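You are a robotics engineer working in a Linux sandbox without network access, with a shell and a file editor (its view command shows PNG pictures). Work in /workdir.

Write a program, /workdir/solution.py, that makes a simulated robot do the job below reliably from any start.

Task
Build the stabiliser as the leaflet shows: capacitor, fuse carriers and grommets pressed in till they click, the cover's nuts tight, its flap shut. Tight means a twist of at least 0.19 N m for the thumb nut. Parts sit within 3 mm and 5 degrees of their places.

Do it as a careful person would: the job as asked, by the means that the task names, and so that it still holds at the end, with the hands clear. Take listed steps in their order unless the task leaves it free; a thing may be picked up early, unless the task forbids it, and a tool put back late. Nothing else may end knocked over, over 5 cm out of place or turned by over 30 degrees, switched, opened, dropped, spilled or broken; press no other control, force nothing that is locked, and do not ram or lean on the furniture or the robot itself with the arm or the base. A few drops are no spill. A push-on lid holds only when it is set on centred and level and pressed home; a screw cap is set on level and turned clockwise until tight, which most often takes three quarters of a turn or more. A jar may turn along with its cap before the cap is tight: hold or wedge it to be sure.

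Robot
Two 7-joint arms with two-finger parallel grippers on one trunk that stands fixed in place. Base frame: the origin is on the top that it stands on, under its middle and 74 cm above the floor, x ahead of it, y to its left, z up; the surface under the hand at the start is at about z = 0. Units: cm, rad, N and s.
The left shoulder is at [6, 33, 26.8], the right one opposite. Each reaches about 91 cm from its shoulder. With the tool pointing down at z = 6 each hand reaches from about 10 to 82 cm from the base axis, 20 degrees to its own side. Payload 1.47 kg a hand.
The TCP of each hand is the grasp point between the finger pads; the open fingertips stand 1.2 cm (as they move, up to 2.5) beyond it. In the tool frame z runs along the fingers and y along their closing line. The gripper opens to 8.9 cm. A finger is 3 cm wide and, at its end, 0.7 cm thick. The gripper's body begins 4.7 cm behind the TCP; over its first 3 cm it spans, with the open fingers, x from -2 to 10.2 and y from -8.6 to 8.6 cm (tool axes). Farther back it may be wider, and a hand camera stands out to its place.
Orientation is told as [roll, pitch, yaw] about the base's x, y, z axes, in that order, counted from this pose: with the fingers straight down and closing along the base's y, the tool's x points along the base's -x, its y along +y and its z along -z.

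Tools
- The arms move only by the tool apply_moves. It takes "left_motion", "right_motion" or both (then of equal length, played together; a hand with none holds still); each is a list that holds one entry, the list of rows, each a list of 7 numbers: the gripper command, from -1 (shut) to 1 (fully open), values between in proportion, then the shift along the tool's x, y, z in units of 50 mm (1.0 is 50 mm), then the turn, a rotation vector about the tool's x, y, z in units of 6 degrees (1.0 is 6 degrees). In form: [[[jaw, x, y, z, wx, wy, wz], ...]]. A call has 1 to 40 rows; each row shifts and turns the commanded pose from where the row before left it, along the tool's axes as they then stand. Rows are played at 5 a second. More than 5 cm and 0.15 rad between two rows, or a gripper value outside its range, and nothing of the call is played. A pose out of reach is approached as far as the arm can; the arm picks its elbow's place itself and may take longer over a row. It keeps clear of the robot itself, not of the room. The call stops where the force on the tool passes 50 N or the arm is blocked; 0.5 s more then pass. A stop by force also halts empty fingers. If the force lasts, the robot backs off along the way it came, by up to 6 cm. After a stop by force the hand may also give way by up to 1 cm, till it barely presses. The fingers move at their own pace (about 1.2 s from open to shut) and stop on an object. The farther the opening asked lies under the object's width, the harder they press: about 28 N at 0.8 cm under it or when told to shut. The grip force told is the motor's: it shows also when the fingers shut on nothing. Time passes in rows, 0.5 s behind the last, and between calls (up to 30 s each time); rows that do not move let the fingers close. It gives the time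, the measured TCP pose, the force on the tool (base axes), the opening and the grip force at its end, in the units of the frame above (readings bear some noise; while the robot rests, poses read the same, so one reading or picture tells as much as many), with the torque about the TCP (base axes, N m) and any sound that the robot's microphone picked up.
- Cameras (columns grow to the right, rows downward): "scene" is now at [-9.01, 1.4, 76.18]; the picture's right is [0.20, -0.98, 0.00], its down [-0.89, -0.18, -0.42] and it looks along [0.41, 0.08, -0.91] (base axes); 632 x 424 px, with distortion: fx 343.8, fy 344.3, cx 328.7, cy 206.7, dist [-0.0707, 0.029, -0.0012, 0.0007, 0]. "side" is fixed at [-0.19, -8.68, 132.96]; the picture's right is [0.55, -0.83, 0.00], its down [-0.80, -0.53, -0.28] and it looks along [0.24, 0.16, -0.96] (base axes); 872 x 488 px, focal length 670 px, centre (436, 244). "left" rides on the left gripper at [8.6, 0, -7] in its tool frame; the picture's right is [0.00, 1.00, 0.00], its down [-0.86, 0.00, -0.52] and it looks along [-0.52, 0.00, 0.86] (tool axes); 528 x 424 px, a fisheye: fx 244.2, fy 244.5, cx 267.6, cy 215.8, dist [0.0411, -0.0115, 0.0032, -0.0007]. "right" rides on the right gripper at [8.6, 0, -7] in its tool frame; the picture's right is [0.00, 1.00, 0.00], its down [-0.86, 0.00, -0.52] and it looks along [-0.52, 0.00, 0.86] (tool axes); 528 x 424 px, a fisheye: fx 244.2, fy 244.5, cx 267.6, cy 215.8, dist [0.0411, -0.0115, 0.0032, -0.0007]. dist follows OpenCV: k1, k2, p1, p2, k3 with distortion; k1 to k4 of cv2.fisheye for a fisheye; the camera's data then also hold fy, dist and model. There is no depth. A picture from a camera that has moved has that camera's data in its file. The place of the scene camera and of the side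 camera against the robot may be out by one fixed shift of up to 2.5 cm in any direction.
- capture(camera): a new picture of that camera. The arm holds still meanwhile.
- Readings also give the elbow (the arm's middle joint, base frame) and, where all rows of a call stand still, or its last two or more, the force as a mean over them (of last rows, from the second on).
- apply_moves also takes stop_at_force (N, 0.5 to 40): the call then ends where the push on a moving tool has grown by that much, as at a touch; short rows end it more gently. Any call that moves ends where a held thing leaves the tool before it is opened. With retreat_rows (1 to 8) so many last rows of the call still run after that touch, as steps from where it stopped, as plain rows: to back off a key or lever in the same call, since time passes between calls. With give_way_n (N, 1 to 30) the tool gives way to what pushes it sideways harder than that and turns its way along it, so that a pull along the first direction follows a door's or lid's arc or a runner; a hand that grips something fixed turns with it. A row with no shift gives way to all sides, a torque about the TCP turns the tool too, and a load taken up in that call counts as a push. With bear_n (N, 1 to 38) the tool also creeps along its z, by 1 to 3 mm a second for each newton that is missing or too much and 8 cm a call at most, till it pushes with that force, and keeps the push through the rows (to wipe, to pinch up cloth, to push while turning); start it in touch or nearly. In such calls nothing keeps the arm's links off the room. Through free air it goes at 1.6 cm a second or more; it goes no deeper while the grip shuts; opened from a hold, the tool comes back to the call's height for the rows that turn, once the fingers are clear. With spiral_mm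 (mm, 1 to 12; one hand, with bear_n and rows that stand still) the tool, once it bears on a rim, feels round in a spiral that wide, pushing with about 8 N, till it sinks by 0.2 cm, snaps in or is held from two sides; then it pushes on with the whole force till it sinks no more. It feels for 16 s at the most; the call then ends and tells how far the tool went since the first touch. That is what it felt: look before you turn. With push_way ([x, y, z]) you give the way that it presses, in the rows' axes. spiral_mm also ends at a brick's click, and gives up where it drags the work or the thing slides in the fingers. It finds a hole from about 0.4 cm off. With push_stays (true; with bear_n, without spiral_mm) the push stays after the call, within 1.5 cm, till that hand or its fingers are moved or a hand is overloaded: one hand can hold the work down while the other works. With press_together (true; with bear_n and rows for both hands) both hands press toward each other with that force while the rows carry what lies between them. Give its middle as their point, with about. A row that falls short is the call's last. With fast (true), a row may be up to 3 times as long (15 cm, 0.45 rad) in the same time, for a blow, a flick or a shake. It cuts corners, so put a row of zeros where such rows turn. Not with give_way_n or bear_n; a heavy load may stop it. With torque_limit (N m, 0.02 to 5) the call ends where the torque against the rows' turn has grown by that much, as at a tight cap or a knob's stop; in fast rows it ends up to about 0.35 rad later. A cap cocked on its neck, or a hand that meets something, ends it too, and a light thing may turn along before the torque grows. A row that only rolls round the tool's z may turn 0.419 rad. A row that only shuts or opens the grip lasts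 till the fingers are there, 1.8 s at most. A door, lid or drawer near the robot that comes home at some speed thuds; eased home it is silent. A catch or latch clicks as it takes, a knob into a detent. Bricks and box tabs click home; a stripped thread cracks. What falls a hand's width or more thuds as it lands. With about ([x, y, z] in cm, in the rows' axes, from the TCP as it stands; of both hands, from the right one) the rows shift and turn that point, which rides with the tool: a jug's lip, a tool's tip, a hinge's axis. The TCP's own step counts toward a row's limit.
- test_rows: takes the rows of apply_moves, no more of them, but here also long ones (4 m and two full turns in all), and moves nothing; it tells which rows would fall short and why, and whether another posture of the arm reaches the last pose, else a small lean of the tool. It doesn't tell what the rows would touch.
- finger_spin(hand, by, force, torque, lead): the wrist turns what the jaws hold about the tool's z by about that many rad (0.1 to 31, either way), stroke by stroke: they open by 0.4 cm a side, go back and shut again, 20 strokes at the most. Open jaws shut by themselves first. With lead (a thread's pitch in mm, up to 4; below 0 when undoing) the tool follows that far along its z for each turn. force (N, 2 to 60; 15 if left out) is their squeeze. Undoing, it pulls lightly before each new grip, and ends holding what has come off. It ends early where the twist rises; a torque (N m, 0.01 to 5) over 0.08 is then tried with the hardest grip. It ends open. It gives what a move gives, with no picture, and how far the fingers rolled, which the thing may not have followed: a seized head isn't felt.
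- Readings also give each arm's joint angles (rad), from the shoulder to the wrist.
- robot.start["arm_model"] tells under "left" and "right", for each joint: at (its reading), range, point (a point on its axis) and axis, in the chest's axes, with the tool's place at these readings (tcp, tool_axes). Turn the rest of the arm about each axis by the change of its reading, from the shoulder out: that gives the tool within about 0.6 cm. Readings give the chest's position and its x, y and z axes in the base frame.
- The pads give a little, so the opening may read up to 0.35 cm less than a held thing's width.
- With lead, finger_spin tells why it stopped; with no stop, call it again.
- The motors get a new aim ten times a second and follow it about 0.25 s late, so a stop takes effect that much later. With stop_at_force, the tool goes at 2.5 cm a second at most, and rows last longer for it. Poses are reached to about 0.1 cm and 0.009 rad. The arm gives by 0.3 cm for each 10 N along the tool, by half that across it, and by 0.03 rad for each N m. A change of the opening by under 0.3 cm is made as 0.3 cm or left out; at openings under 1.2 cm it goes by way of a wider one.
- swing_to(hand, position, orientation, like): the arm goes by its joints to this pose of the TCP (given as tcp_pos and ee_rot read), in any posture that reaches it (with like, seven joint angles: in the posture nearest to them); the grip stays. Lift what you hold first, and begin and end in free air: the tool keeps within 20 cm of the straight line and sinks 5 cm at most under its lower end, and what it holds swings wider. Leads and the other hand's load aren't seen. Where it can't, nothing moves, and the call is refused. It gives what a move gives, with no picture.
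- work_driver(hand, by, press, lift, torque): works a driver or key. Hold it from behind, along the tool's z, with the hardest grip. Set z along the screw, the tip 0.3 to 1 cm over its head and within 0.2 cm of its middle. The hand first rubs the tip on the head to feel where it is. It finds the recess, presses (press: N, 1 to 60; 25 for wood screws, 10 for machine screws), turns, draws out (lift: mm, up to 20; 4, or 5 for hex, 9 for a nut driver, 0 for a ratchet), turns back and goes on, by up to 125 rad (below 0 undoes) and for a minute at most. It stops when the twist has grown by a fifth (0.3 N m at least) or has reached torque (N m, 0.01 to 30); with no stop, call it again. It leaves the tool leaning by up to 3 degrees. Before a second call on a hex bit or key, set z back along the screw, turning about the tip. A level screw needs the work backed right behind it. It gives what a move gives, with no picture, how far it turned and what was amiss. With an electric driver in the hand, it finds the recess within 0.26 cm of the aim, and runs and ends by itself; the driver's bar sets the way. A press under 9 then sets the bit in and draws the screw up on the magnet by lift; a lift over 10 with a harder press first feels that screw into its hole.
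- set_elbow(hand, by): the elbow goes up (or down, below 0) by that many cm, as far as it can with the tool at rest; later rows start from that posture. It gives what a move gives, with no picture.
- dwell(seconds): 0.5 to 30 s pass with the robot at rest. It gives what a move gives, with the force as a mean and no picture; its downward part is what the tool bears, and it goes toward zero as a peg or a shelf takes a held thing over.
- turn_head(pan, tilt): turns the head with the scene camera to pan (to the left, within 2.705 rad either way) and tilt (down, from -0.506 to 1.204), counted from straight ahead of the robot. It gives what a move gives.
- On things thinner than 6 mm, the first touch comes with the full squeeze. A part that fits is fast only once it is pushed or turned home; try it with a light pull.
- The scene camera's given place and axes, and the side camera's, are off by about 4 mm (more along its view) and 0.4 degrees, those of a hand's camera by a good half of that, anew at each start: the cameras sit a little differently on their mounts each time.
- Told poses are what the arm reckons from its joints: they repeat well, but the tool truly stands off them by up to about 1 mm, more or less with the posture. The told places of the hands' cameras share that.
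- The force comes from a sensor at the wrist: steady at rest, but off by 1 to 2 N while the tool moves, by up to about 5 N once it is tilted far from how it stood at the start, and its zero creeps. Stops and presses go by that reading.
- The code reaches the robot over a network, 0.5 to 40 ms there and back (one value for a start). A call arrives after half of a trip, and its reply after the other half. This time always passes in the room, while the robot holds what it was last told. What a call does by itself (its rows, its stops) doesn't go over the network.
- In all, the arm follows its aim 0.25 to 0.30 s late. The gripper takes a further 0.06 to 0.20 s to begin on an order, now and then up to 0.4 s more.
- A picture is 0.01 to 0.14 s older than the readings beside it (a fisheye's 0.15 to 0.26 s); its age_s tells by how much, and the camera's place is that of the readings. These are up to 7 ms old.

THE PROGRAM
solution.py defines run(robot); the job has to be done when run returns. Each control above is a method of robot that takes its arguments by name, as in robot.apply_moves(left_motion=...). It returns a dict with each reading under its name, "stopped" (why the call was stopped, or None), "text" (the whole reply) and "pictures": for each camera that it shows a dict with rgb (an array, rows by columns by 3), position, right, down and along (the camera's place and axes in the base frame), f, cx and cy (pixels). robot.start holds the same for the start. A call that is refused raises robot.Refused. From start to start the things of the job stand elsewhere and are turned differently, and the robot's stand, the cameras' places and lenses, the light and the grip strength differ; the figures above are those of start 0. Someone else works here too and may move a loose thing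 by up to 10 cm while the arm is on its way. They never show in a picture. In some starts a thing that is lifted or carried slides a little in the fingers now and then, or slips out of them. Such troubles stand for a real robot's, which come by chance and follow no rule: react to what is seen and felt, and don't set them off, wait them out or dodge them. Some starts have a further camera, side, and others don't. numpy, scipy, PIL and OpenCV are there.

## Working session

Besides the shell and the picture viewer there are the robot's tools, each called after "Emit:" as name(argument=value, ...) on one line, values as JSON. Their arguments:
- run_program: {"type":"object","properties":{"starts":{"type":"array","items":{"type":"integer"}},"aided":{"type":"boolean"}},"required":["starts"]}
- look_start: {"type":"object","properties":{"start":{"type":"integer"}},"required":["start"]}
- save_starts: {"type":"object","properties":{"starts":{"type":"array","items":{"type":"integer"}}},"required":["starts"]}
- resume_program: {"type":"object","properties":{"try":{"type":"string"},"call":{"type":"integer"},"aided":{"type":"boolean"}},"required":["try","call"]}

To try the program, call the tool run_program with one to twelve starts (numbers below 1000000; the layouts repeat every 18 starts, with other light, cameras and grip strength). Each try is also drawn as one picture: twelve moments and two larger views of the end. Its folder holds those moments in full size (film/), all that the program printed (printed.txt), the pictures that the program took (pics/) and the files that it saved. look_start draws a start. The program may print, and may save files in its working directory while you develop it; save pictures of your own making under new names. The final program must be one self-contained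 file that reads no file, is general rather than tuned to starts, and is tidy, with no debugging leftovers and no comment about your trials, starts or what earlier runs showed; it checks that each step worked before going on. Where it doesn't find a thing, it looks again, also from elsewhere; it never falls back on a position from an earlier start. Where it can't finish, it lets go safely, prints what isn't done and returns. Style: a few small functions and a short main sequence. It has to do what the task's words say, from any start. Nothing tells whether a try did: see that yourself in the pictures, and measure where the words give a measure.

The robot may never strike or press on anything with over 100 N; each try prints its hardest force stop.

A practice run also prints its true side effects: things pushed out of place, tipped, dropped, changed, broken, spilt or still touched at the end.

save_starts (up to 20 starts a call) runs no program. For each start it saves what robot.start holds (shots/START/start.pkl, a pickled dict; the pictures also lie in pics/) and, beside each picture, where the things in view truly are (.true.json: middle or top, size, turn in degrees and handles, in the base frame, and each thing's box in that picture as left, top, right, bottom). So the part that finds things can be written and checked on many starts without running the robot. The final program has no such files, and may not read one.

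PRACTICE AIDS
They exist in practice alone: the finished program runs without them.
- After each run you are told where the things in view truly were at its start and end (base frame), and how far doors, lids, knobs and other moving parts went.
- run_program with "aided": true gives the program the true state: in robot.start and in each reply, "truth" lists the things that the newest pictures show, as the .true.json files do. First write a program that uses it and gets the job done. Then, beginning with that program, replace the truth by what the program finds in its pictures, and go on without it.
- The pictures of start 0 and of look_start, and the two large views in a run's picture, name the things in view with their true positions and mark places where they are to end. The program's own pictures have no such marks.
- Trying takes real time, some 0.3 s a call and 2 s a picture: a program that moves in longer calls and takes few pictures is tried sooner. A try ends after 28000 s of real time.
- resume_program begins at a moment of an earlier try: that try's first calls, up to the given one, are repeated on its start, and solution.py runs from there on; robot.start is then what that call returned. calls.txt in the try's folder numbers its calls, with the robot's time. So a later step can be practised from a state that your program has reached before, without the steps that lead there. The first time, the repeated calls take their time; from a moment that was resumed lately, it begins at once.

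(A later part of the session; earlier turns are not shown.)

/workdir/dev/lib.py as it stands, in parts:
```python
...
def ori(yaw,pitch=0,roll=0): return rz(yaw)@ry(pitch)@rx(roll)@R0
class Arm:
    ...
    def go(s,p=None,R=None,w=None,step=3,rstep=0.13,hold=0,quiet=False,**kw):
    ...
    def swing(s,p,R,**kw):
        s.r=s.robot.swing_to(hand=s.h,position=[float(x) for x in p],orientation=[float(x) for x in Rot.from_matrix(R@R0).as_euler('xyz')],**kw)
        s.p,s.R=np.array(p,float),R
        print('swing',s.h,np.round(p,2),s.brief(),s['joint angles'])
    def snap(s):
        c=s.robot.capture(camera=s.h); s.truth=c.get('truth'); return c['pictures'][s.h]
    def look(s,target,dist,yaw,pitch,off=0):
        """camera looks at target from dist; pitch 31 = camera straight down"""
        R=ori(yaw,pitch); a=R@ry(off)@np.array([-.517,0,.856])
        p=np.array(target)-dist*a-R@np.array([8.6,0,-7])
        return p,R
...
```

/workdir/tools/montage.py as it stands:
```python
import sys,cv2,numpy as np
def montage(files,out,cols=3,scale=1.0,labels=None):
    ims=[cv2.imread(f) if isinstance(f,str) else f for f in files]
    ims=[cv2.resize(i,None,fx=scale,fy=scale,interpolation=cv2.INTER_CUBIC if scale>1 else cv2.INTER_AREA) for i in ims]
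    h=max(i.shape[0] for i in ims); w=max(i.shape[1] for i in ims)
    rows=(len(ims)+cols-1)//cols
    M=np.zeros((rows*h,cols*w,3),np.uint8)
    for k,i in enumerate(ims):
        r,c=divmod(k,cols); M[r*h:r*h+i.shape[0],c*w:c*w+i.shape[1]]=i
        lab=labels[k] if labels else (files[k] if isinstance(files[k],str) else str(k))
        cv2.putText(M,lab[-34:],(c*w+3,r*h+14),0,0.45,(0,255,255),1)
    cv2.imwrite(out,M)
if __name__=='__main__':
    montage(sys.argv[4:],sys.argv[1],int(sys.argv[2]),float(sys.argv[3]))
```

View /workdir/v/m.png

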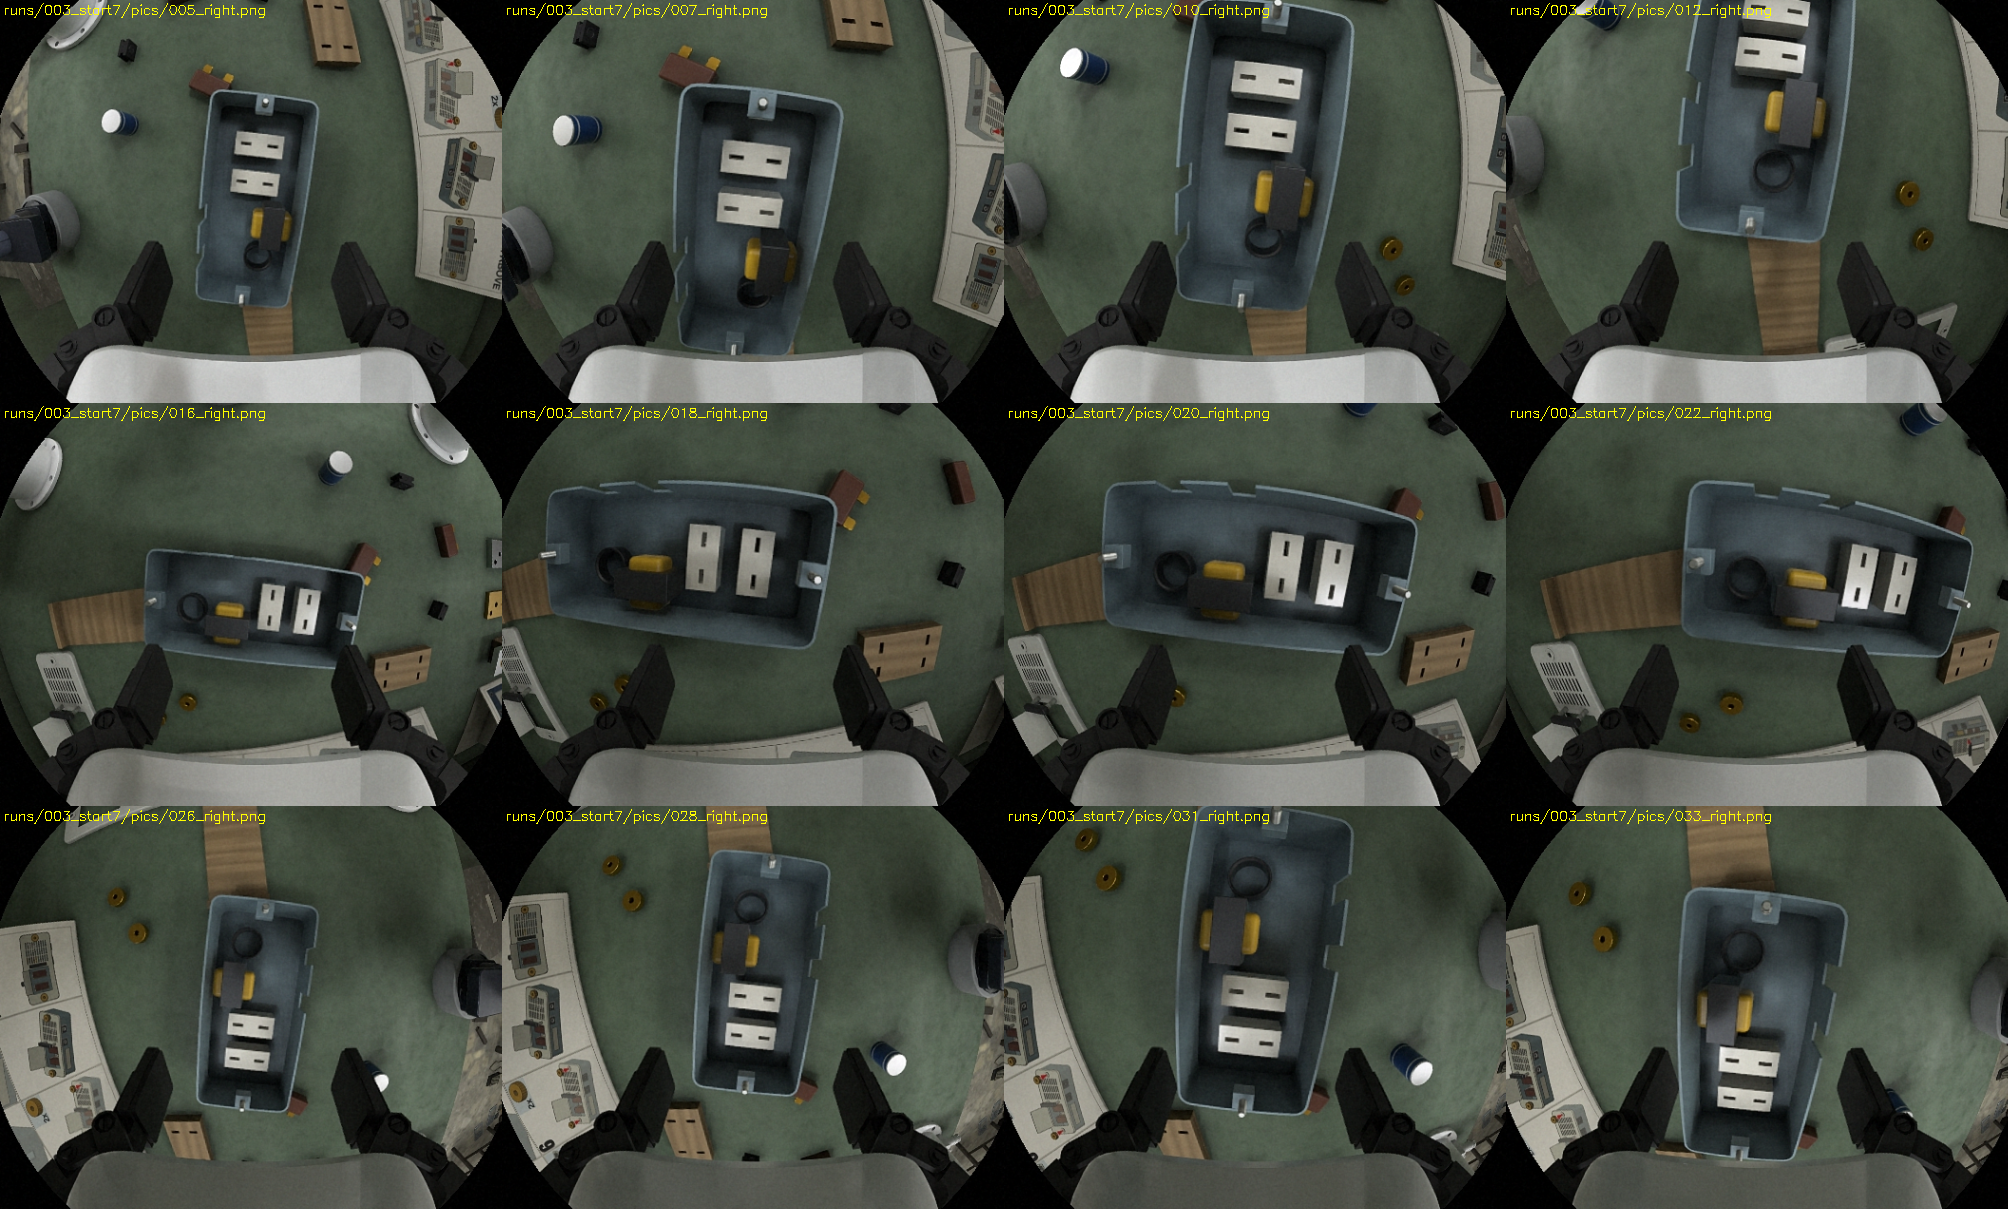

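```bash
cd /workdir; cat > dev/cam.py <<'E'
import numpy as np, cv2, json, glob
from scipy.spatial.transform import Rotation as Rot
from scipy.optimize import least_squares
class View:
    def __init__(s,pic):
        s.rgb=pic['rgb']; s.pos0=np.array(pic['position'],float)
        R=np.array([pic['right'],pic['down'],pic['along']],float).T
        u,_,vt=np.linalg.svd(R); s.R0=u@vt
        s.f=np.array([pic['f'],pic.get('fy',pic['f'])]); s.c=np.array([pic['cx'],pic['cy']])
        s.k=np.array(pic.get('dist',np.zeros(5)),float); s.fish=pic.get('model')=='fisheye'
        s.fix(np.zeros(6))
    def fix(s,e):
        s.pos=s.pos0+s.R0@e[:3]; s.R=s.R0@Rot.from_rotvec(e[3:6]).as_matrix(); return s
    def project(s,P):
        q=(np.asarray(P,float)-s.pos)@s.R
        r=np.hypot(q[...,0],q[...,1])+1e-12
        if s.fish:
            t=np.arctan2(r,q[...,2]); t2=t*t;k=s.k
            d=t*(1+t2*(k[0]+t2*(k[1]+t2*(k[2]+t2*k[3]))))
            xy=q[...,:2]*(d/r)[...,None]
        else:
            x,y=q[...,0]/q[...,2],q[...,1]/q[...,2];r2=x*x+y*y;k=s.k
            g=1+r2*(k[0]+r2*(k[1]+r2*k[4]))
            xy=np.stack([x*g+2*k[2]*x*y+k[3]*(r2+2*x*x),y*g+k[2]*(r2+2*y*y)+2*k[3]*x*y],-1)
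        return xy*s.f+s.c
    def ray(s,uv):
        xy=(np.asarray(uv,float)-s.c)/s.f; d=np.hypot(xy[...,0],xy[...,1])+1e-12;t=d.copy();k=s.k
        for _ in range(8):
            t2=t*t; t=d/(1+t2*(k[0]+t2*(k[1]+t2*(k[2]+t2*k[3]))))
        q=np.concatenate([xy*(np.sin(t)/d)[...,None],np.cos(t)[...,None]],-1)
        return q@s.R.T
    def onz(s,uv,z):
        d=s.ray(uv); return s.pos+d*((z-s.pos[2])/d[...,2])[...,None]
    def sample(s,P,interp=cv2.INTER_CUBIC):
        uv=s.project(P).astype(np.float32); return cv2.remap(s.rgb,uv[...,0],uv[...,1],interp)
    def plane(s,o,ex,ey,hx,hy,res):
        xs=np.arange(-hx,hx+res/2,res);ys=np.arange(hy,-hy-res/2,-res)
        return s.sample(np.array(o)+xs[None,:,None]*np.array(ex)+ys[:,None,None]*np.array(ey))
def load(f):
    d=json.load(open(f[:-4]+'.json')); d['rgb']=cv2.imread(f)[:,:,::-1].copy(); return View(d)
def grid(im,hx,hy,res,ox=0,oy=0,step=1):
    im=np.ascontiguousarray(im[:,:,::-1]); o=im.copy()
    for x in np.arange(np.ceil((ox-hx)/step)*step,ox+hx,step):
        u=int(round((x-ox+hx)/res)); cv2.line(o,(u,0),(u,im.shape[0]),(0,255,255),1); cv2.putText(im,'%g'%x,(u+2,im.shape[0]-4),0,0.4,(0,255,255),1)
    for y in np.arange(np.ceil((oy-hy)/step)*step,oy+hy,step):
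        v=int(round((oy+hy-y)/res)); cv2.line(o,(0,v),(im.shape[1],v),(0,255,255),1); cv2.putText(im,'%g'%y,(2,v-2),0,0.4,(0,255,255),1)
    return cv2.addWeighted(im,0.8,o,0.2,0)
def gam(im,g=0.65): return (255*(im/255.)**g).astype(np.uint8)
E
cat > /tmp/a.py <<'E'
import sys; sys.path[:0]=['dev','tools']
from cam import *; from lib import rz
from montage import montage
vs=[load(f) for f in sorted(glob.glob('runs/003_start7/pics/*right.png'))[1:13]]
C=np.array([31.2,.5,0]);Q=rz(-102)
# slot blobs
obs=[]
for i,v in enumerate(vs):
    g=v.rgb.astype(np.float32).mean(2)
    bh=cv2.morphologyEx(g,cv2.MORPH_CLOSE,np.ones((11,11)))
    m=((g<0.55*bh)&(bh>110)).astype(np.uint8)
    n,lab,st,ce=cv2.connectedComponentsWithStats(m)
    for j in range(1,n):
        if 15<st[j,4]<250:
            mm=cv2.dilate((lab==j).astype(np.uint8),np.ones((3,3)))>0
            w=np.clip(1-g/bh-0.15,0,0.5)*mm; yy,xx=np.nonzero(mm); c=np.array([(w[mm]*xx).sum(),(w[mm]*yy).sum()])/w.sum()
            p=Q.T@(v.onz(c,2.4)-C)
            if -7.5<p[0]<0 and abs(p[1])<2.5: obs.append((i,c,int(p[0]>-4)*2+int(p[1]>0))); 
print(len(obs))
def res(x):
    for v in vs:v.fix(x[:6])
    S=x[6:].reshape(4,3)@Q.T+C
    return np.concatenate([vs[i].project(S[k])-c for i,c,k in obs]+[x[:3]*.1])
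x0=np.r_[np.zeros(6),np.array([[-6,-1,2.4],[-6,1,2.4],[-2,-1,2.4],[-2,1,2.4]]).ravel()]
r=least_squares(res,x0,loss='soft_l1',f_scale=.5); np.set_printoptions(precision=3,suppress=True)
print(r.x[:6],r.x[6:].reshape(4,3),np.sqrt(np.mean(r.fun**2)),np.median(abs(r.fun)))
print(r.fun[:-3].reshape(-1,2)[::4].T)
res(r.x); np.save('/tmp/e7.npy',r.x[:6])
ims=[]
for z in (r.x[8],6):
  for k in (6,2): ims.append(grid(gam(vs[k].plane(C+[0,0,z],Q[:,0],Q[:,1],12,6,.025)),12,6,.025))
montage(ims,'v/m.png',2)
E
python3 /tmp/a.py
```

```text
48
[ 0.083 -0.205  0.342 -0.008  0.005 -0.004] [[-6.092 -1.363  2.881]
 [-6.081  1.428  2.875]
 [-2.084 -1.391  2.88 ]
 [-2.065  1.402  2.89 ]] 0.2552094053992237 0.14394644135089152
[[-0.008  0.046 -0.015  0.412  0.15  -0.565  0.629 -0.297  0.446 -0.033
  -0.875  0.065]
 [-0.074  0.247 -0.119 -0.145 -0.114 -0.19  -0.178 -0.301  0.373  0.136
   0.091  0.107]]
```

View /workdir/v/m.png

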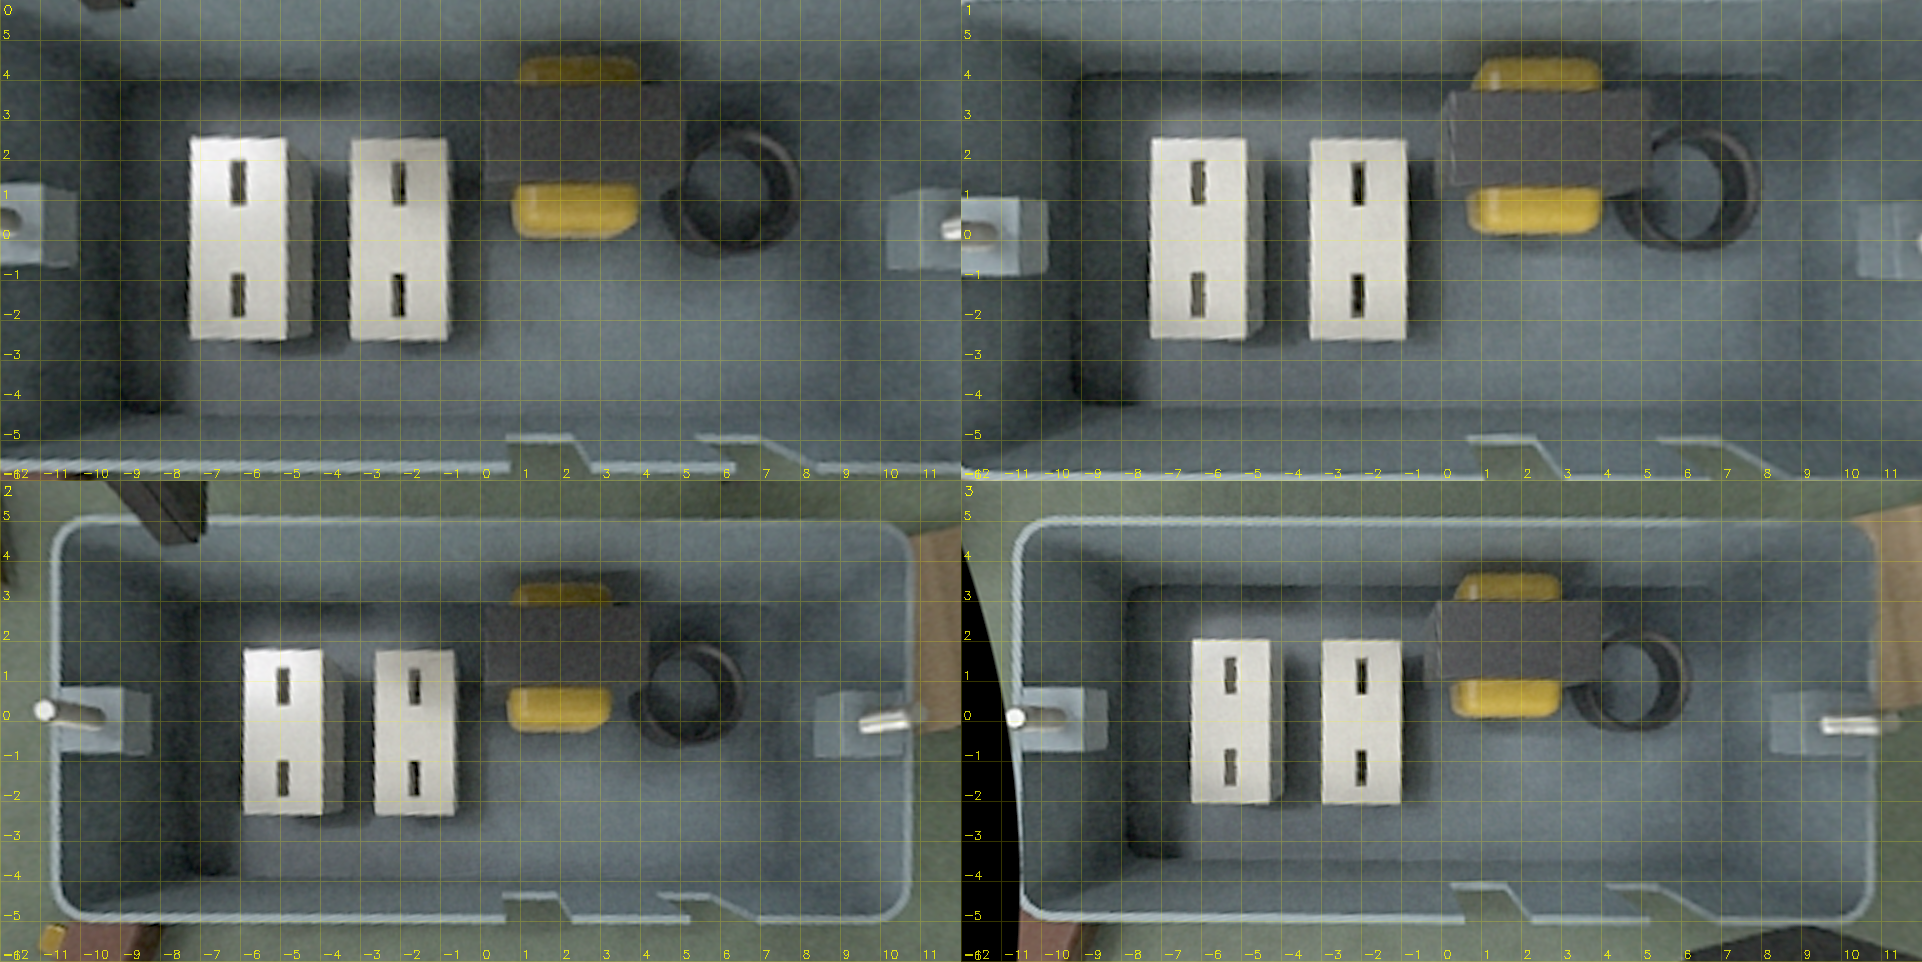

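```bash
cd /workdir; cat > dev/kin.py <<'E'
import numpy as np, cv2
from scipy.spatial.transform import Rotation as Rot
class Chain:
    def __init__(s,start,h):
        m=start['arm_model'][h]; s.q0=np.array(m['at']); s.lim=np.array(m['range'])
        o=np.array(start['chest position'])
        s.pt=np.array(m['point'])+o; s.ax=np.array(m['axis']); s.ax/=np.linalg.norm(s.ax,axis=1)[:,None]
        s.tcp=np.array(m['tcp'])+o; s.R=np.array(m['tool_axes']).T
        s.sign=np.sign(s.ax[0,2])
    def fk(s,q):
        R=np.eye(3);t=np.zeros(3);P=np.zeros((7,3));A=np.zeros((7,3))
        for i in range(7):
            P[i]=R@s.pt[i]+t;A[i]=R@s.ax[i]
            R=R@cv2.Rodrigues(s.ax[i]*(q[i]-s.q0[i]))[0]; t=P[i]-R@s.pt[i]
        return R@s.tcp+t,R@s.R,P,A
    def ik(s,p,R,q,rest=None,n=60):
        q=np.array(q,float)
        for it in range(n):
            p1,R1,P,A=s.fk(q)
            e=np.r_[(p-p1)/30,cv2.Rodrigues(R@R1.T)[0].ravel()]
            J=np.r_[np.cross(A,p1-P).T/30,A.T]
            Ji=J.T@np.linalg.inv(J@J.T+1e-4*np.eye(6))
            g=np.zeros(7); g[2]=-q[2]*.3
            g+=np.clip(s.lim[:,0]+.4-q,0,None)-np.clip(q-s.lim[:,1]+.4,0,None)
            d=Ji@e+(np.eye(7)-Ji@J)@g*(it<n-8)
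            d*=min(1,.4/max(abs(d).max(),1e-9))
            q=np.clip(q+d,s.lim[:,0]+.02,s.lim[:,1]-.02)
            if abs(d).max()<1e-3: break
        return q,np.linalg.norm(e)
    def solve(s,p,R):
        w=p-20*R[:,2]-s.pt[0]; phi=np.arctan2(w[1],w[0]); yaw=np.arctan2(R[1,1],R[0,1])-np.pi/2
        q7=(phi-yaw)%(2*np.pi)-np.pi
        return s.ik(p,R,[s.sign*phi,0,0,1.5,0,1.5,s.sign*np.clip(q7,-2.8,2.8)])
if __name__=='__main__':
    import pickle,time
    from lib import ori
    np.set_printoptions(precision=2,suppress=True)
    st=pickle.load(open('shots/0/start.pkl','rb'))
    for h in('left','right'):
        c=Chain(st,h); print(c.fk(np.zeros(7)))
        t=time.time()
        for y in (0,45,90,180,-90,-45): print(y,*c.solve(np.array([30,0,10.]),ori(y,20)))
        print(time.time()-t)
E
python3 dev/kin.py
cat >> dev/lib.py <<'E'
from kin import Chain
def goto(A,p,R,high=24):
    if not hasattr(A,'ch'): A.ch=Chain(A.robot.start,A.h)
    p=np.array(p,float)
    q,e=A.ch.solve(p,R)
    if e>1e-2: print('unreachable',p,e); return False
    qn=np.array(A['joint angles'])
    if abs(q-qn).max()<0.7 and np.linalg.norm(p-A.p)<10: A.go(p,R,hold=2,quiet=True); return True
    if A.p[2]<high: A.go([*A.p[:2],high],quiet=True)
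    top=np.array([*p[:2],max(high,p[2])]); q,e=A.ch.solve(top,R)
    try: A.swing(top,R,like=[float(x) for x in q])
    except A.robot.Refused as ex: print('refused',ex); return False
    A.go(p,R,hold=2,quiet=True); return True
def survey(A,c,dist,yaws,pitches,zmin,off=8):
    for yaw in yaws:
        for pitch in pitches:
            p,Q=A.look(c,dist,yaw,pitch,off); p[2]=max(p[2],zmin)
            if goto(A,p,Q): A.snap()
E
cat > solution.py <<'E'
import sys; sys.path.insert(0,'/workdir/dev')
from lib import *
def run(robot):
    L,R=Arm(robot,'left'),Arm(robot,'right')
    T=robot.start['truth']
    L.go([30,50,35])
    survey(R,[31.2,.5,3],19,(-102,-12,78,168),(0,),12)
    survey(R,[33,-4,4],15,(-12,),(-15,),11)
    survey(R,[27,-3,4],15,(-12,168),(-15,),11)
    survey(R,[47.3,-33.5,1],21,(92,2,-88,-178),(25,),13)
    survey(R,[47.3,-33.5,1],19,(92,2,-88,-178),(-10,),11)
    survey(R,[45.7,-12.5,1],11,(90,-90),(0,),4)
    R.go([*R.p[:2],30]); goto(R,[30,-40,30],ori(-90))
    survey(L,[31.2,.5,3],19,(-102,-12,78,168),(15,),12)
    survey(L,[24.7,29.6,1],11,(-75,15,105,195),(0,),4)
    survey(L,[34.8,27.1,1],11,(-28,62,152),(0,),4)
    survey(L,[16.4,11.5,2],13,(-60,30),(0,),8)
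    survey(L,[42,19,1],14,(-90,0,90),(10,),8)
E
```

```text
(array([ -4.1 ,  33.01, 115.04]), array([[-1., -0.,  0.],
       [ 0., -1., -0.],
       [ 0., -0.,  1.]]), array([[  6.  ,  33.  ,  26.81],
       [  6.  ,  33.  ,  26.81],
       [  6.01,  33.  ,  56.11],
       [ 11.25,  33.  ,  56.11],
       [  3.5 ,  33.  ,  90.36],
       [  3.5 ,  33.  ,  90.36],
       [ -4.1 ,  33.  , 100.06]]), array([[ 0.,  0., -1.],
       [ 0.,  1.,  0.],
       [ 0., -0., -1.],
       [ 0.,  1., -0.],
       [-0., -0., -1.],
       [ 0.,  1.,  0.],
       [-0.,  0., -1.]]))
0 [ 0.82  0.16 -0.01  2.22  0.3   1.02 -2.51] 1.451685585417294e-07
45 [ 0.81  0.02 -0.01  2.45  0.53  0.74 -1.96] 8.409418602790083e-08
90 [ 0.92 -0.1  -0.01  2.65  0.61  0.37 -1.21] 1.5135786279136528e-07
180 [ 1.02 -0.06  0.01  2.58 -0.62  0.52  1.55] 1.2799313373527323e-07
-90 [ 1.06  0.2  -0.03  2.16 -0.19  1.09  2.72] 1.702227233413775e-05
-45 [ 0.71  0.24  0.22  2.1  -0.    1.15 -2.99] 4.704965550346813e-05
0.01414942741394043
(array([ -4.1 , -33.  , 115.04]), array([[-1., -0.,  0.],
       [ 0., -1.,  0.],
       [ 0.,  0.,  1.]]), array([[  6.  , -33.  ,  26.81],
       [  6.  , -33.  ,  26.81],
       [  6.  , -33.  ,  56.11],
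       [ 11.25, -33.  ,  56.12],
       [  3.51, -33.  ,  90.37],
       [  3.51, -33.  ,  90.37],
       [ -4.09, -33.  , 100.06]]), array([[ 0.,  0.,  1.],
       [-0.,  1.,  0.],
       [-0., -0.,  1.],
       [ 0.,  1.,  0.],
       [ 0.,  0.,  1.],
       [ 0.,  1., -0.],
       [ 0.,  0.,  1.]]))
0 [ 0.82  0.16 -0.01  2.22  0.3   1.02 -2.51] 1.435936274829079e-07
45 [ 0.71  0.24  0.22  2.1  -0.    1.15 -2.99] 4.7021955949569885e-05
90 [ 1.06  0.2  -0.03  2.16 -0.19  1.09  2.72] 1.7065662741022953e-05
180 [ 1.02 -0.06  0.01  2.58 -0.62  0.52  1.55] 1.2828439948388745e-07
-90 [ 0.92 -0.1  -0.01  2.65  0.61  0.37 -1.21] 1.514826068926785e-07
-45 [ 0.81  0.02 -0.01  2.45  0.53  0.74 -1.96] 8.398170282809416e-08
0.01353597640991211
```

Emit:
run_program(starts=[7], aided=true)

```text
start 7: the program ran to its end; ended at 225 s after 120 calls; force stops 0; side effects: none; picture: runs/004_start7/film.png
truly, at the start (base frame, cm): stabiliser case middle [31.2, 0.5, 4.1], turned -102.0 degrees; painted cover middle [47.3, -33.5, 2.1], turned 92.0 degrees; capacitor middle [16.4, 11.5, 2.3], turned -85.0 degrees; fuse carrier middle [24.7, 29.6, 1.0], turned -75.0 degrees; fuse carrier middle [27.9, 14.5, 1.0], turned -129.0 degrees; cable grommet middle [34.8, 27.1, 1.2], turned -28.0 degrees; cable grommet middle [17.0, 21.6, 1.2], turned -102.0 degrees; thumb nut middle [44.3, -9.8, 0.7], turned 75.0 degrees; thumb nut middle [47.2, -15.2, 0.7], turned 37.0 degrees; stripper plate middle [35.6, 45.0, 0.5], turned -90.0 degrees; punch holder middle [45.1, 50.0, 2.8], turned -90.0 degrees; die plate middle [26.6, 45.0, 0.7], turned -90.0 degrees; leaflet middle [63.2, 7.5, 13.3], turned -86.0 degrees; fuse flap middle [51.5, -38.4, 4.4], turned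 to 114.1 degrees (shut 0.0, open 110.0)
truly, at the end (base frame, cm): stabiliser case middle [31.2, 0.5, 4.1], turned -102.0 degrees; painted cover middle [47.3, -33.5, 2.1], turned 92.0 degrees; capacitor middle [16.4, 11.5, 2.3], turned -85.0 degrees; fuse carrier middle [24.7, 29.6, 1.0], turned -75.0 degrees; fuse carrier middle [27.9, 14.5, 1.0], turned -129.0 degrees; cable grommet middle [34.8, 27.1, 1.2], turned -28.0 degrees; cable grommet middle [17.0, 21.6, 1.2], turned -102.0 degrees; thumb nut middle [44.3, -9.8, 0.7], turned 75.0 degrees; thumb nut middle [47.2, -15.2, 0.7], turned 37.0 degrees; stripper plate middle [35.6, 45.0, 0.5], turned -90.0 degrees; leaflet middle [63.2, 7.5, 13.3], turned -86.0 degrees; punch holder middle [45.1, 50.0, 2.8], turned -90.0 degrees; die plate middle [26.6, 45.0, 0.7], turned -90.0 degrees; fuse flap middle [51.5, -38.4, 4.4], turned to 114.1 degrees (shut 0.0, open 110.0)
truly, parts that move: fuse flap turns from 0 (shut) to 110 (open) degrees: 114.1 at the start, 114.1 to 114.1 on the way, 114.1 at the end
=[32.0, 4.22, 24.0] rot=[0.002, 0.262, 1.365] F=[-0.7, -0.2, -0.2] T=[0.02, -0.07, 0.01] w=8.88 gf=0.1 stopped=None [] [0.721, -0.382, 0.002, 2.429, 0.276, 0.983, -1.196]
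swing left [27.48  1.29 24.  ] t=147.0 p=[27.43, 1.32, 24.0] rot=[0.0, 0.26, 2.936] F=[-0.4, 0.3, -0.1] T=[-0.01, -0.04, 0.03] w=8.88 gf=0.1 stopped=None [] [1.018, -0.433, 0.052, 2.48, -0.218, 0.934, 0.976]
unreachable [25.80743478 25.46699714  4.11584156] 0.018428216143803917
swing left [28.83 30.71 24.  ] t=155.0 p=[28.82, 30.74, 24.03] rot=[0.002, -0.002, 0.258] F=[-0.2, 0.1, -0.3] T=[0.01, -0.02, 0.0] w=8.88 gf=0.1 stopped=None [] [0.246, -0.913, -0.11, 2.707, -0.093, 1.344, -2.683]
unreachable [23.59256522 33.73300286  4.11584156] 0.3125920446568557
unreachable [20.56699714 28.49256522  4.11584156] 0.6158507517773086
swing left [38.58 25.09 24.  ] t=166.2 p=[38.57, 25.09, 23.98] rot=[0.002, 0.002, -0.487] F=[-0.4, 0.2, -0.3] T=[-0.01, -0.04, 0.0] w=8.88 gf=0.0 stopped=None [] [-0.033, -0.482, 0.237, 2.45, 0.117, 1.166, 2.786]
swing left [36.81 30.88 24.  ] t=176.6 p=[36.84, 30.92, 24.01] rot=[-0.003, 0.0, 1.086] F=[-0.6, -0.2, -0.1] T=[0.04, -0.08, 0.01] w=8.88 gf=0.1 stopped=None [] [0.115, -0.572, -0.042, 2.525, -0.023, 1.185, -1.967]
swing left [31.02 29.11 24.  ] t=183.5 p=[31.04, 29.09, 23.97] rot=[0.0, 0.0, 2.651] F=[-0.4, 0.1, -0.5] T=[0.0, -0.04, 0.01] w=8.88 gf=0.1 stopped=None [] [0.154, -0.798, 0.0, 2.658, 0.0, 1.279, -0.337]
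swing left [18.15  8.47 24.  ] t=191.3 p=[18.13, 8.52, 23.98] rot=[0.004, -0.001, -1.047] F=[-0.1, 0.0, -0.4] T=[0.0, 0.01, 0.01] w=8.88 gf=0.1 stopped=None [] [1.564, -0.768, -0.363, 2.604, -0.264, 1.281, -2.815]
swing left [19.43 13.25 24.  ] t=197.3 p=[19.38, 13.29, 23.98] rot=[-0.002, -0.002, 0.524] F=[-0.5, -0.3, -0.4] T=[0.05, -0.05, 0.01] w=8.88 gf=0.0 stopped=None [] [0.976, -0.866, 0.0, 2.691, -0.002, 1.314, -1.642]
swing left [42.   14.93 24.  ] t=206.2 p=[42.0, 14.94, 24.04] rot=[0.003, 0.17, -1.569] F=[-0.2, 0.0, -0.2] T=[0.03, -0.02, 0.0] w=8.88 gf=0.0 stopped=None [] [0.466, -0.164, 0.073, 2.173, -0.145, 1.222, 2.166]
swing left [46.07 19.   24.  ] t=216.5 p=[46.11, 19.0, 23.96] rot=[0.002, 0.176, 0.0] F=[-0.7, -0.1, -0.6] T=[0.02, -0.07, -0.01] w=8.88 gf=0.0 stopped=None [] [0.471, -0.023, -0.162, 2.005, 0.049, 1.326, -2.848]
swing left [42.   23.07 24.  ] t=222.7 p=[41.96, 23.06, 24.02] rot=[-0.002, 0.173, 1.576] F=[0.1, 0.2, -0.3] T=[-0.02, 0.03, 0.0] w=8.88 gf=0.0 stopped=None [] [0.195, -0.361, -0.017, 2.381, 0.183, 1.096, -1.468]
```

```bash
cd /workdir; ls runs/004_start7/pics/*.png | grep -v 000_ | xargs -n1 basename | tr '\n' ' '; ls runs/004_start7/pics/*right.png | tail -n +9 | head -8 > /tmp/l; python3 tools/montage.py v/m.png 4 0.95 $(cat /tmp/l)
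```

```text
005_right.png 010_right.png 015_right.png 020_right.png 025_right.png 027_right.png 033_right.png 038_right.png 043_right.png 048_right.png 053_right.png 058_right.png 063_right.png 068_right.png 073_right.png 078_right.png 083_right.png 091_left.png 096_left.png 101_left.png 105_left.png 110_left.png 116_left.png 121_left.png 125_left.png 130_left.png 134_left.png 139_left.png 144_left.png 148_left.png 
```

View /workdir/v/m.png

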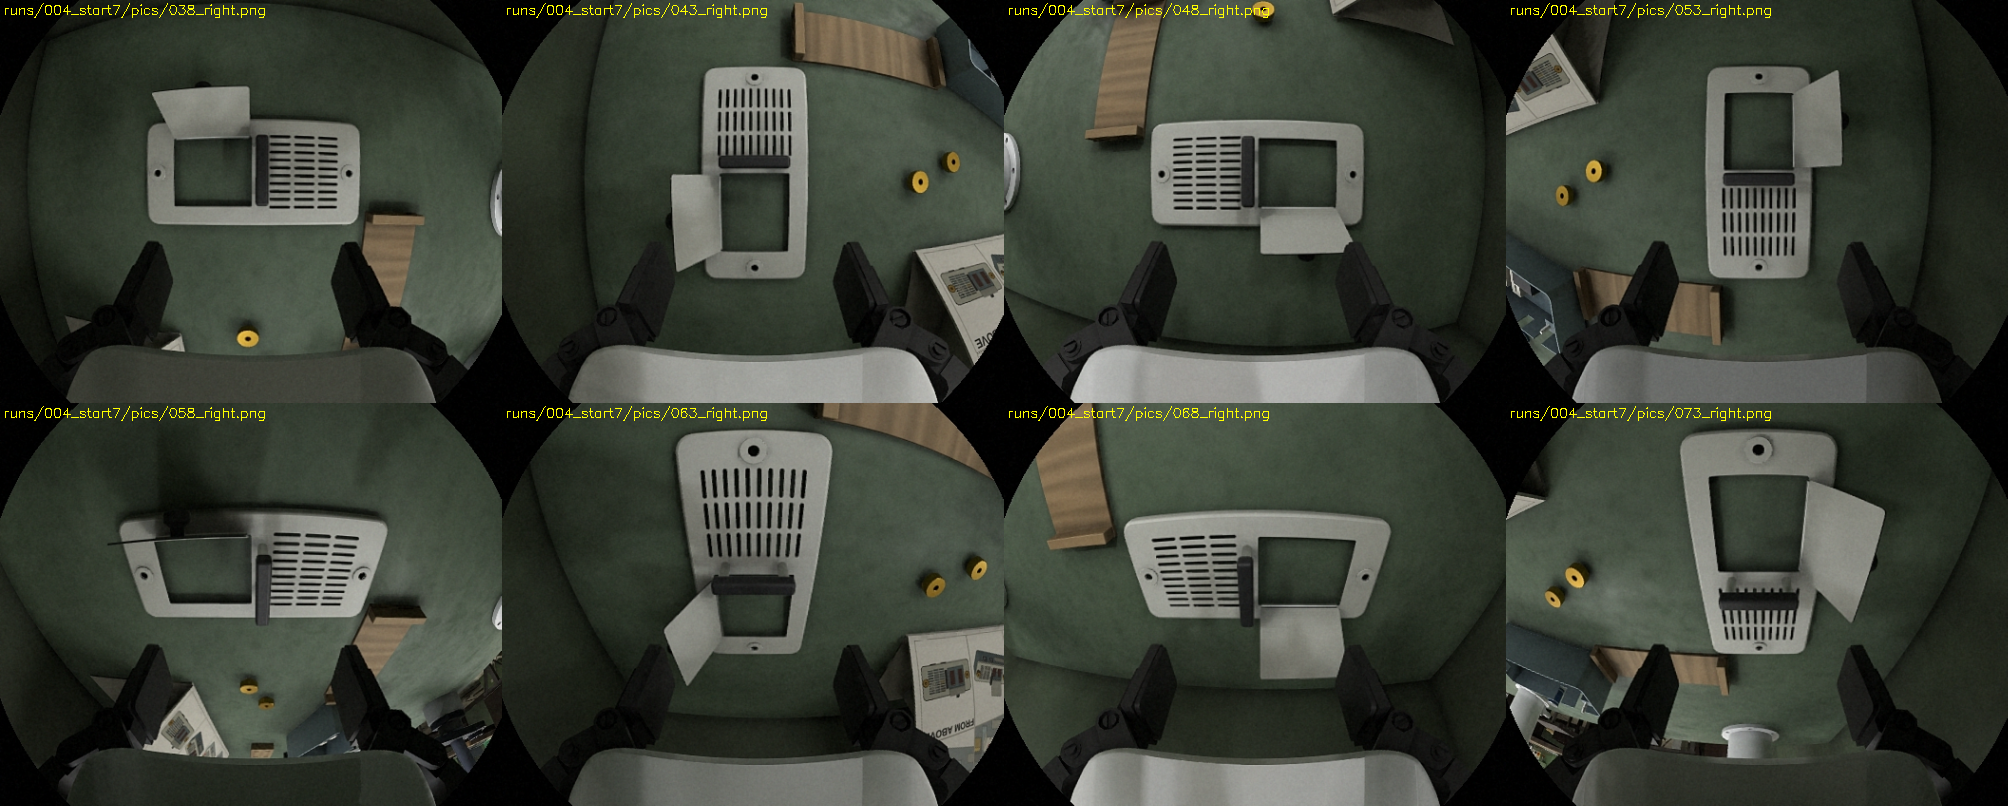

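```bash
cd /workdir; cat > dev/meas.py <<'E'
import sys; sys.path[:0]=['/workdir/dev','/workdir/tools']
from cam import *; from lib import rz,ry,rx
from montage import montage
np.set_printoptions(precision=3,suppress=True,linewidth=160)
def V(run,n,e=None):
    v=load(glob.glob(f'/workdir/runs/{run:03d}_*/pics/{n:03d}_*.png')[0])
    return v.fix(e) if e is not None else v
def tri(vs,uvs):
    A=0;b=0
    for v,uv in zip(vs,uvs):
        d=v.ray(uv);M=np.eye(3)-np.outer(d,d);A=A+M;b=b+M@v.pos
    return np.linalg.solve(A,b)
def slots(v,C,Q):
    g=v.rgb.astype(np.float32).mean(2);out=[]
    bh=cv2.morphologyEx(g,cv2.MORPH_CLOSE,np.ones((11,11)))
    m=((g<0.55*bh)&(bh>90)).astype(np.uint8)
    n,lab,st,ce=cv2.connectedComponentsWithStats(m)
    for j in range(1,n):
        if 10<st[j,4]<250:
            mm=cv2.dilate((lab==j).astype(np.uint8),np.ones((3,3)))>0
            w=np.clip(1-g/bh-0.15,0,0.5)*mm; yy,xx=np.nonzero(mm); c=np.array([(w[mm]*xx).sum(),(w[mm]*yy).sum()])/w.sum()
            p=Q.T@(v.onz(c,2.9)-C)
            if min(abs(p[0]+6),abs(p[0]+2))<.7 and abs(abs(p[1])-1.4)<.7: out.append((c,int(p[0]>-4)*2+int(p[1]>0)))
    return out
def calib(vs,C,yaw):
    obs=[(v,c,k) for v in vs for c,k in slots(v,C,rz(yaw))]
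    S0=np.array([[-6,-1.4,0],[-6,1.4,0],[-2,-1.4,0],[-2,1.4,0]])
    def res(x):
        for v in vs:v.fix(x[:6])
        S=S0@rz(x[9]).T+x[6:9]
        return np.concatenate([v.project(S[k])-c for v,c,k in obs]+[x[:3]*.3,x[3:6]*20])
    r=least_squares(res,np.r_[np.zeros(6),C[:2],2.9,yaw],loss='soft_l1',f_scale=.5); res(r.x)
    print(len(obs),r.x,np.sqrt(np.mean(r.fun**2))); return r.x
E
cat > /tmp/a.py <<'E'
import sys; sys.path[:0]=['dev']
from meas import *
vs=[load(f) for f in sorted(glob.glob('runs/003_start7/pics/*right.png'))[1:13]]+[V(4,n) for n in (5,10,15,20,25,27,33)]
C=np.array([31.2,.5,0])
calib(vs[12:16],C,-102)
xr=calib(vs,C,-102); np.save('dev/xr7.npy',xr)
xl=calib([V(4,n) for n in (91,96,101,105)],C,-102); np.save('dev/xl7.npy',xl)
cv=[V(4,n,xr) for n in (38,43,48,53,58,63,68,73)]
C=np.array([47.3,-33.5,0]);Q=rz(182)
ims=[grid(gam(cv[k].plane(C+[0,0,.9],Q[:,0],Q[:,1],12,6.5,.025)),12,6.5,.025) for k in (0,3)]
ims+=[grid(gam(cv[4].plane(C+[0,0,4.2],Q[:,0],Q[:,1],12,6.5,.025)),12,6.5,.025)]
ims+=[grid(gam(cv[5].plane(C+Q[:,0]*1.1+[0,0,3],Q[:,1],[0,0,1],12,6.5,.025)),12,6.5,.025,0,3)]
montage(ims,'v/m.png',2)
E
python3 /tmp/a.py
```

```text
16 [   0.114    0.102   -0.164    0.       0.004    0.002   31.236    0.573    3.466 -102.642] 0.16051994253033525
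76 [   0.102    0.032   -0.187   -0.004    0.004   -0.004   31.222    0.575    3.48  -102.315] 0.2714892192072203
16 [   0.307    0.064   -0.348   -0.006    0.005    0.002   31.236    0.529    3.617 -102.333] 0.22671871320271542
```

View /workdir/v/m.png

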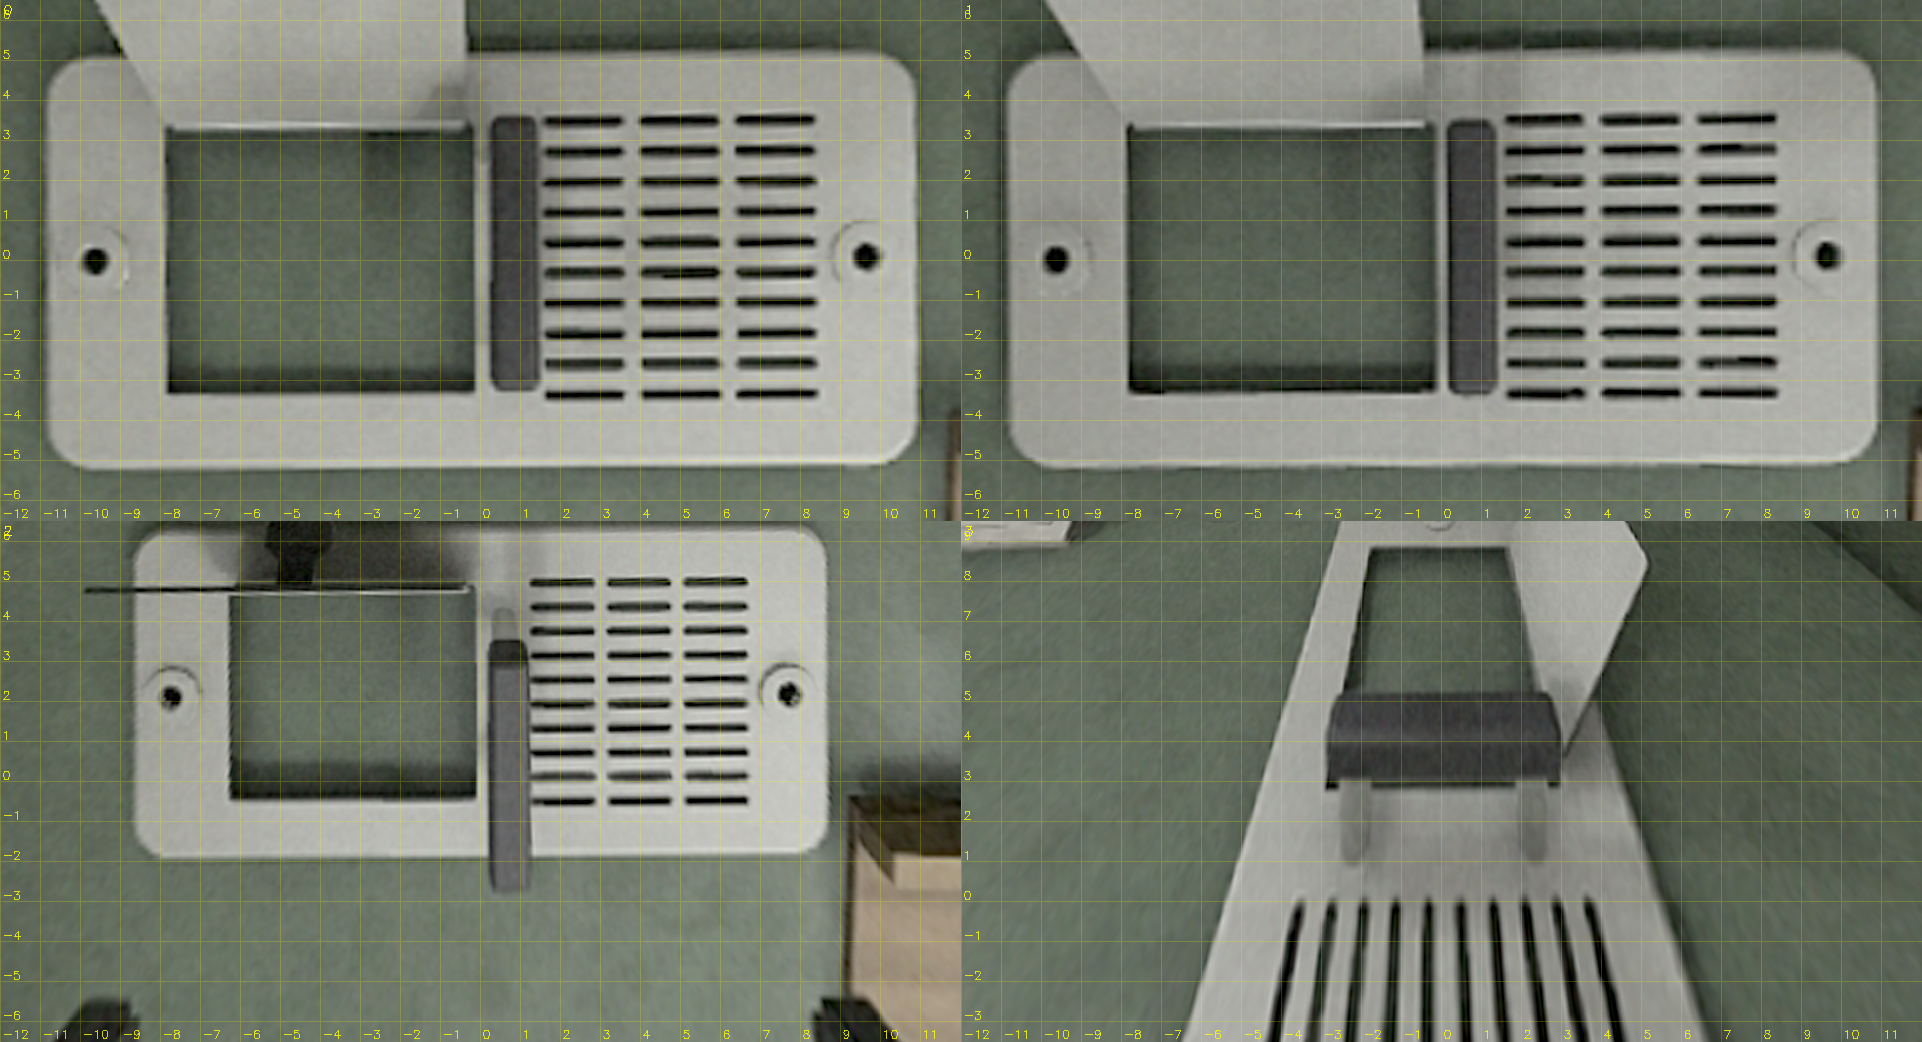

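```bash
cd /workdir; cat > /tmp/a.py <<'E'
import sys; sys.path[:0]=['dev']
from meas import *
xr=np.load('dev/xr7.npy');xl=np.load('dev/xl7.npy')
def crop(v,P,h=60,s=4):
    u=v.project(P); im=cv2.getRectSubPix(v.rgb,(2*h,2*h),(float(u[0]),float(u[1]))); return gam(cv2.resize(im,None,fx=s,fy=s,interpolation=cv2.INTER_CUBIC))[:,:,::-1].copy()
ims=[crop(V(4,78,xr),[44.3,-9.8,.7]),crop(V(4,83,xr),[47.2,-15.2,.7]),crop(V(4,110,xl),[24.7,29.6,1]),crop(V(4,110,xl),[27.9,14.5,1])]
ims+=[crop(V(4,n,xl),[34.8,27.1,1.2]) for n in (116,121,125)]+[crop(V(4,130,xl),[16.4,11.5,2.3])]
ims+=[crop(V(4,25,xr),[32.6-4.5,-3,5],120,2),crop(V(4,27,xr),[26,-2,5],120,2),crop(V(4,33,xr),[26,-2,5],120,2),crop(V(4,144,xl),[42,19,1],120,2)]
montage(ims,'v/m.png',4)
E
python3 /tmp/a.py
```

```text
(no output)
```

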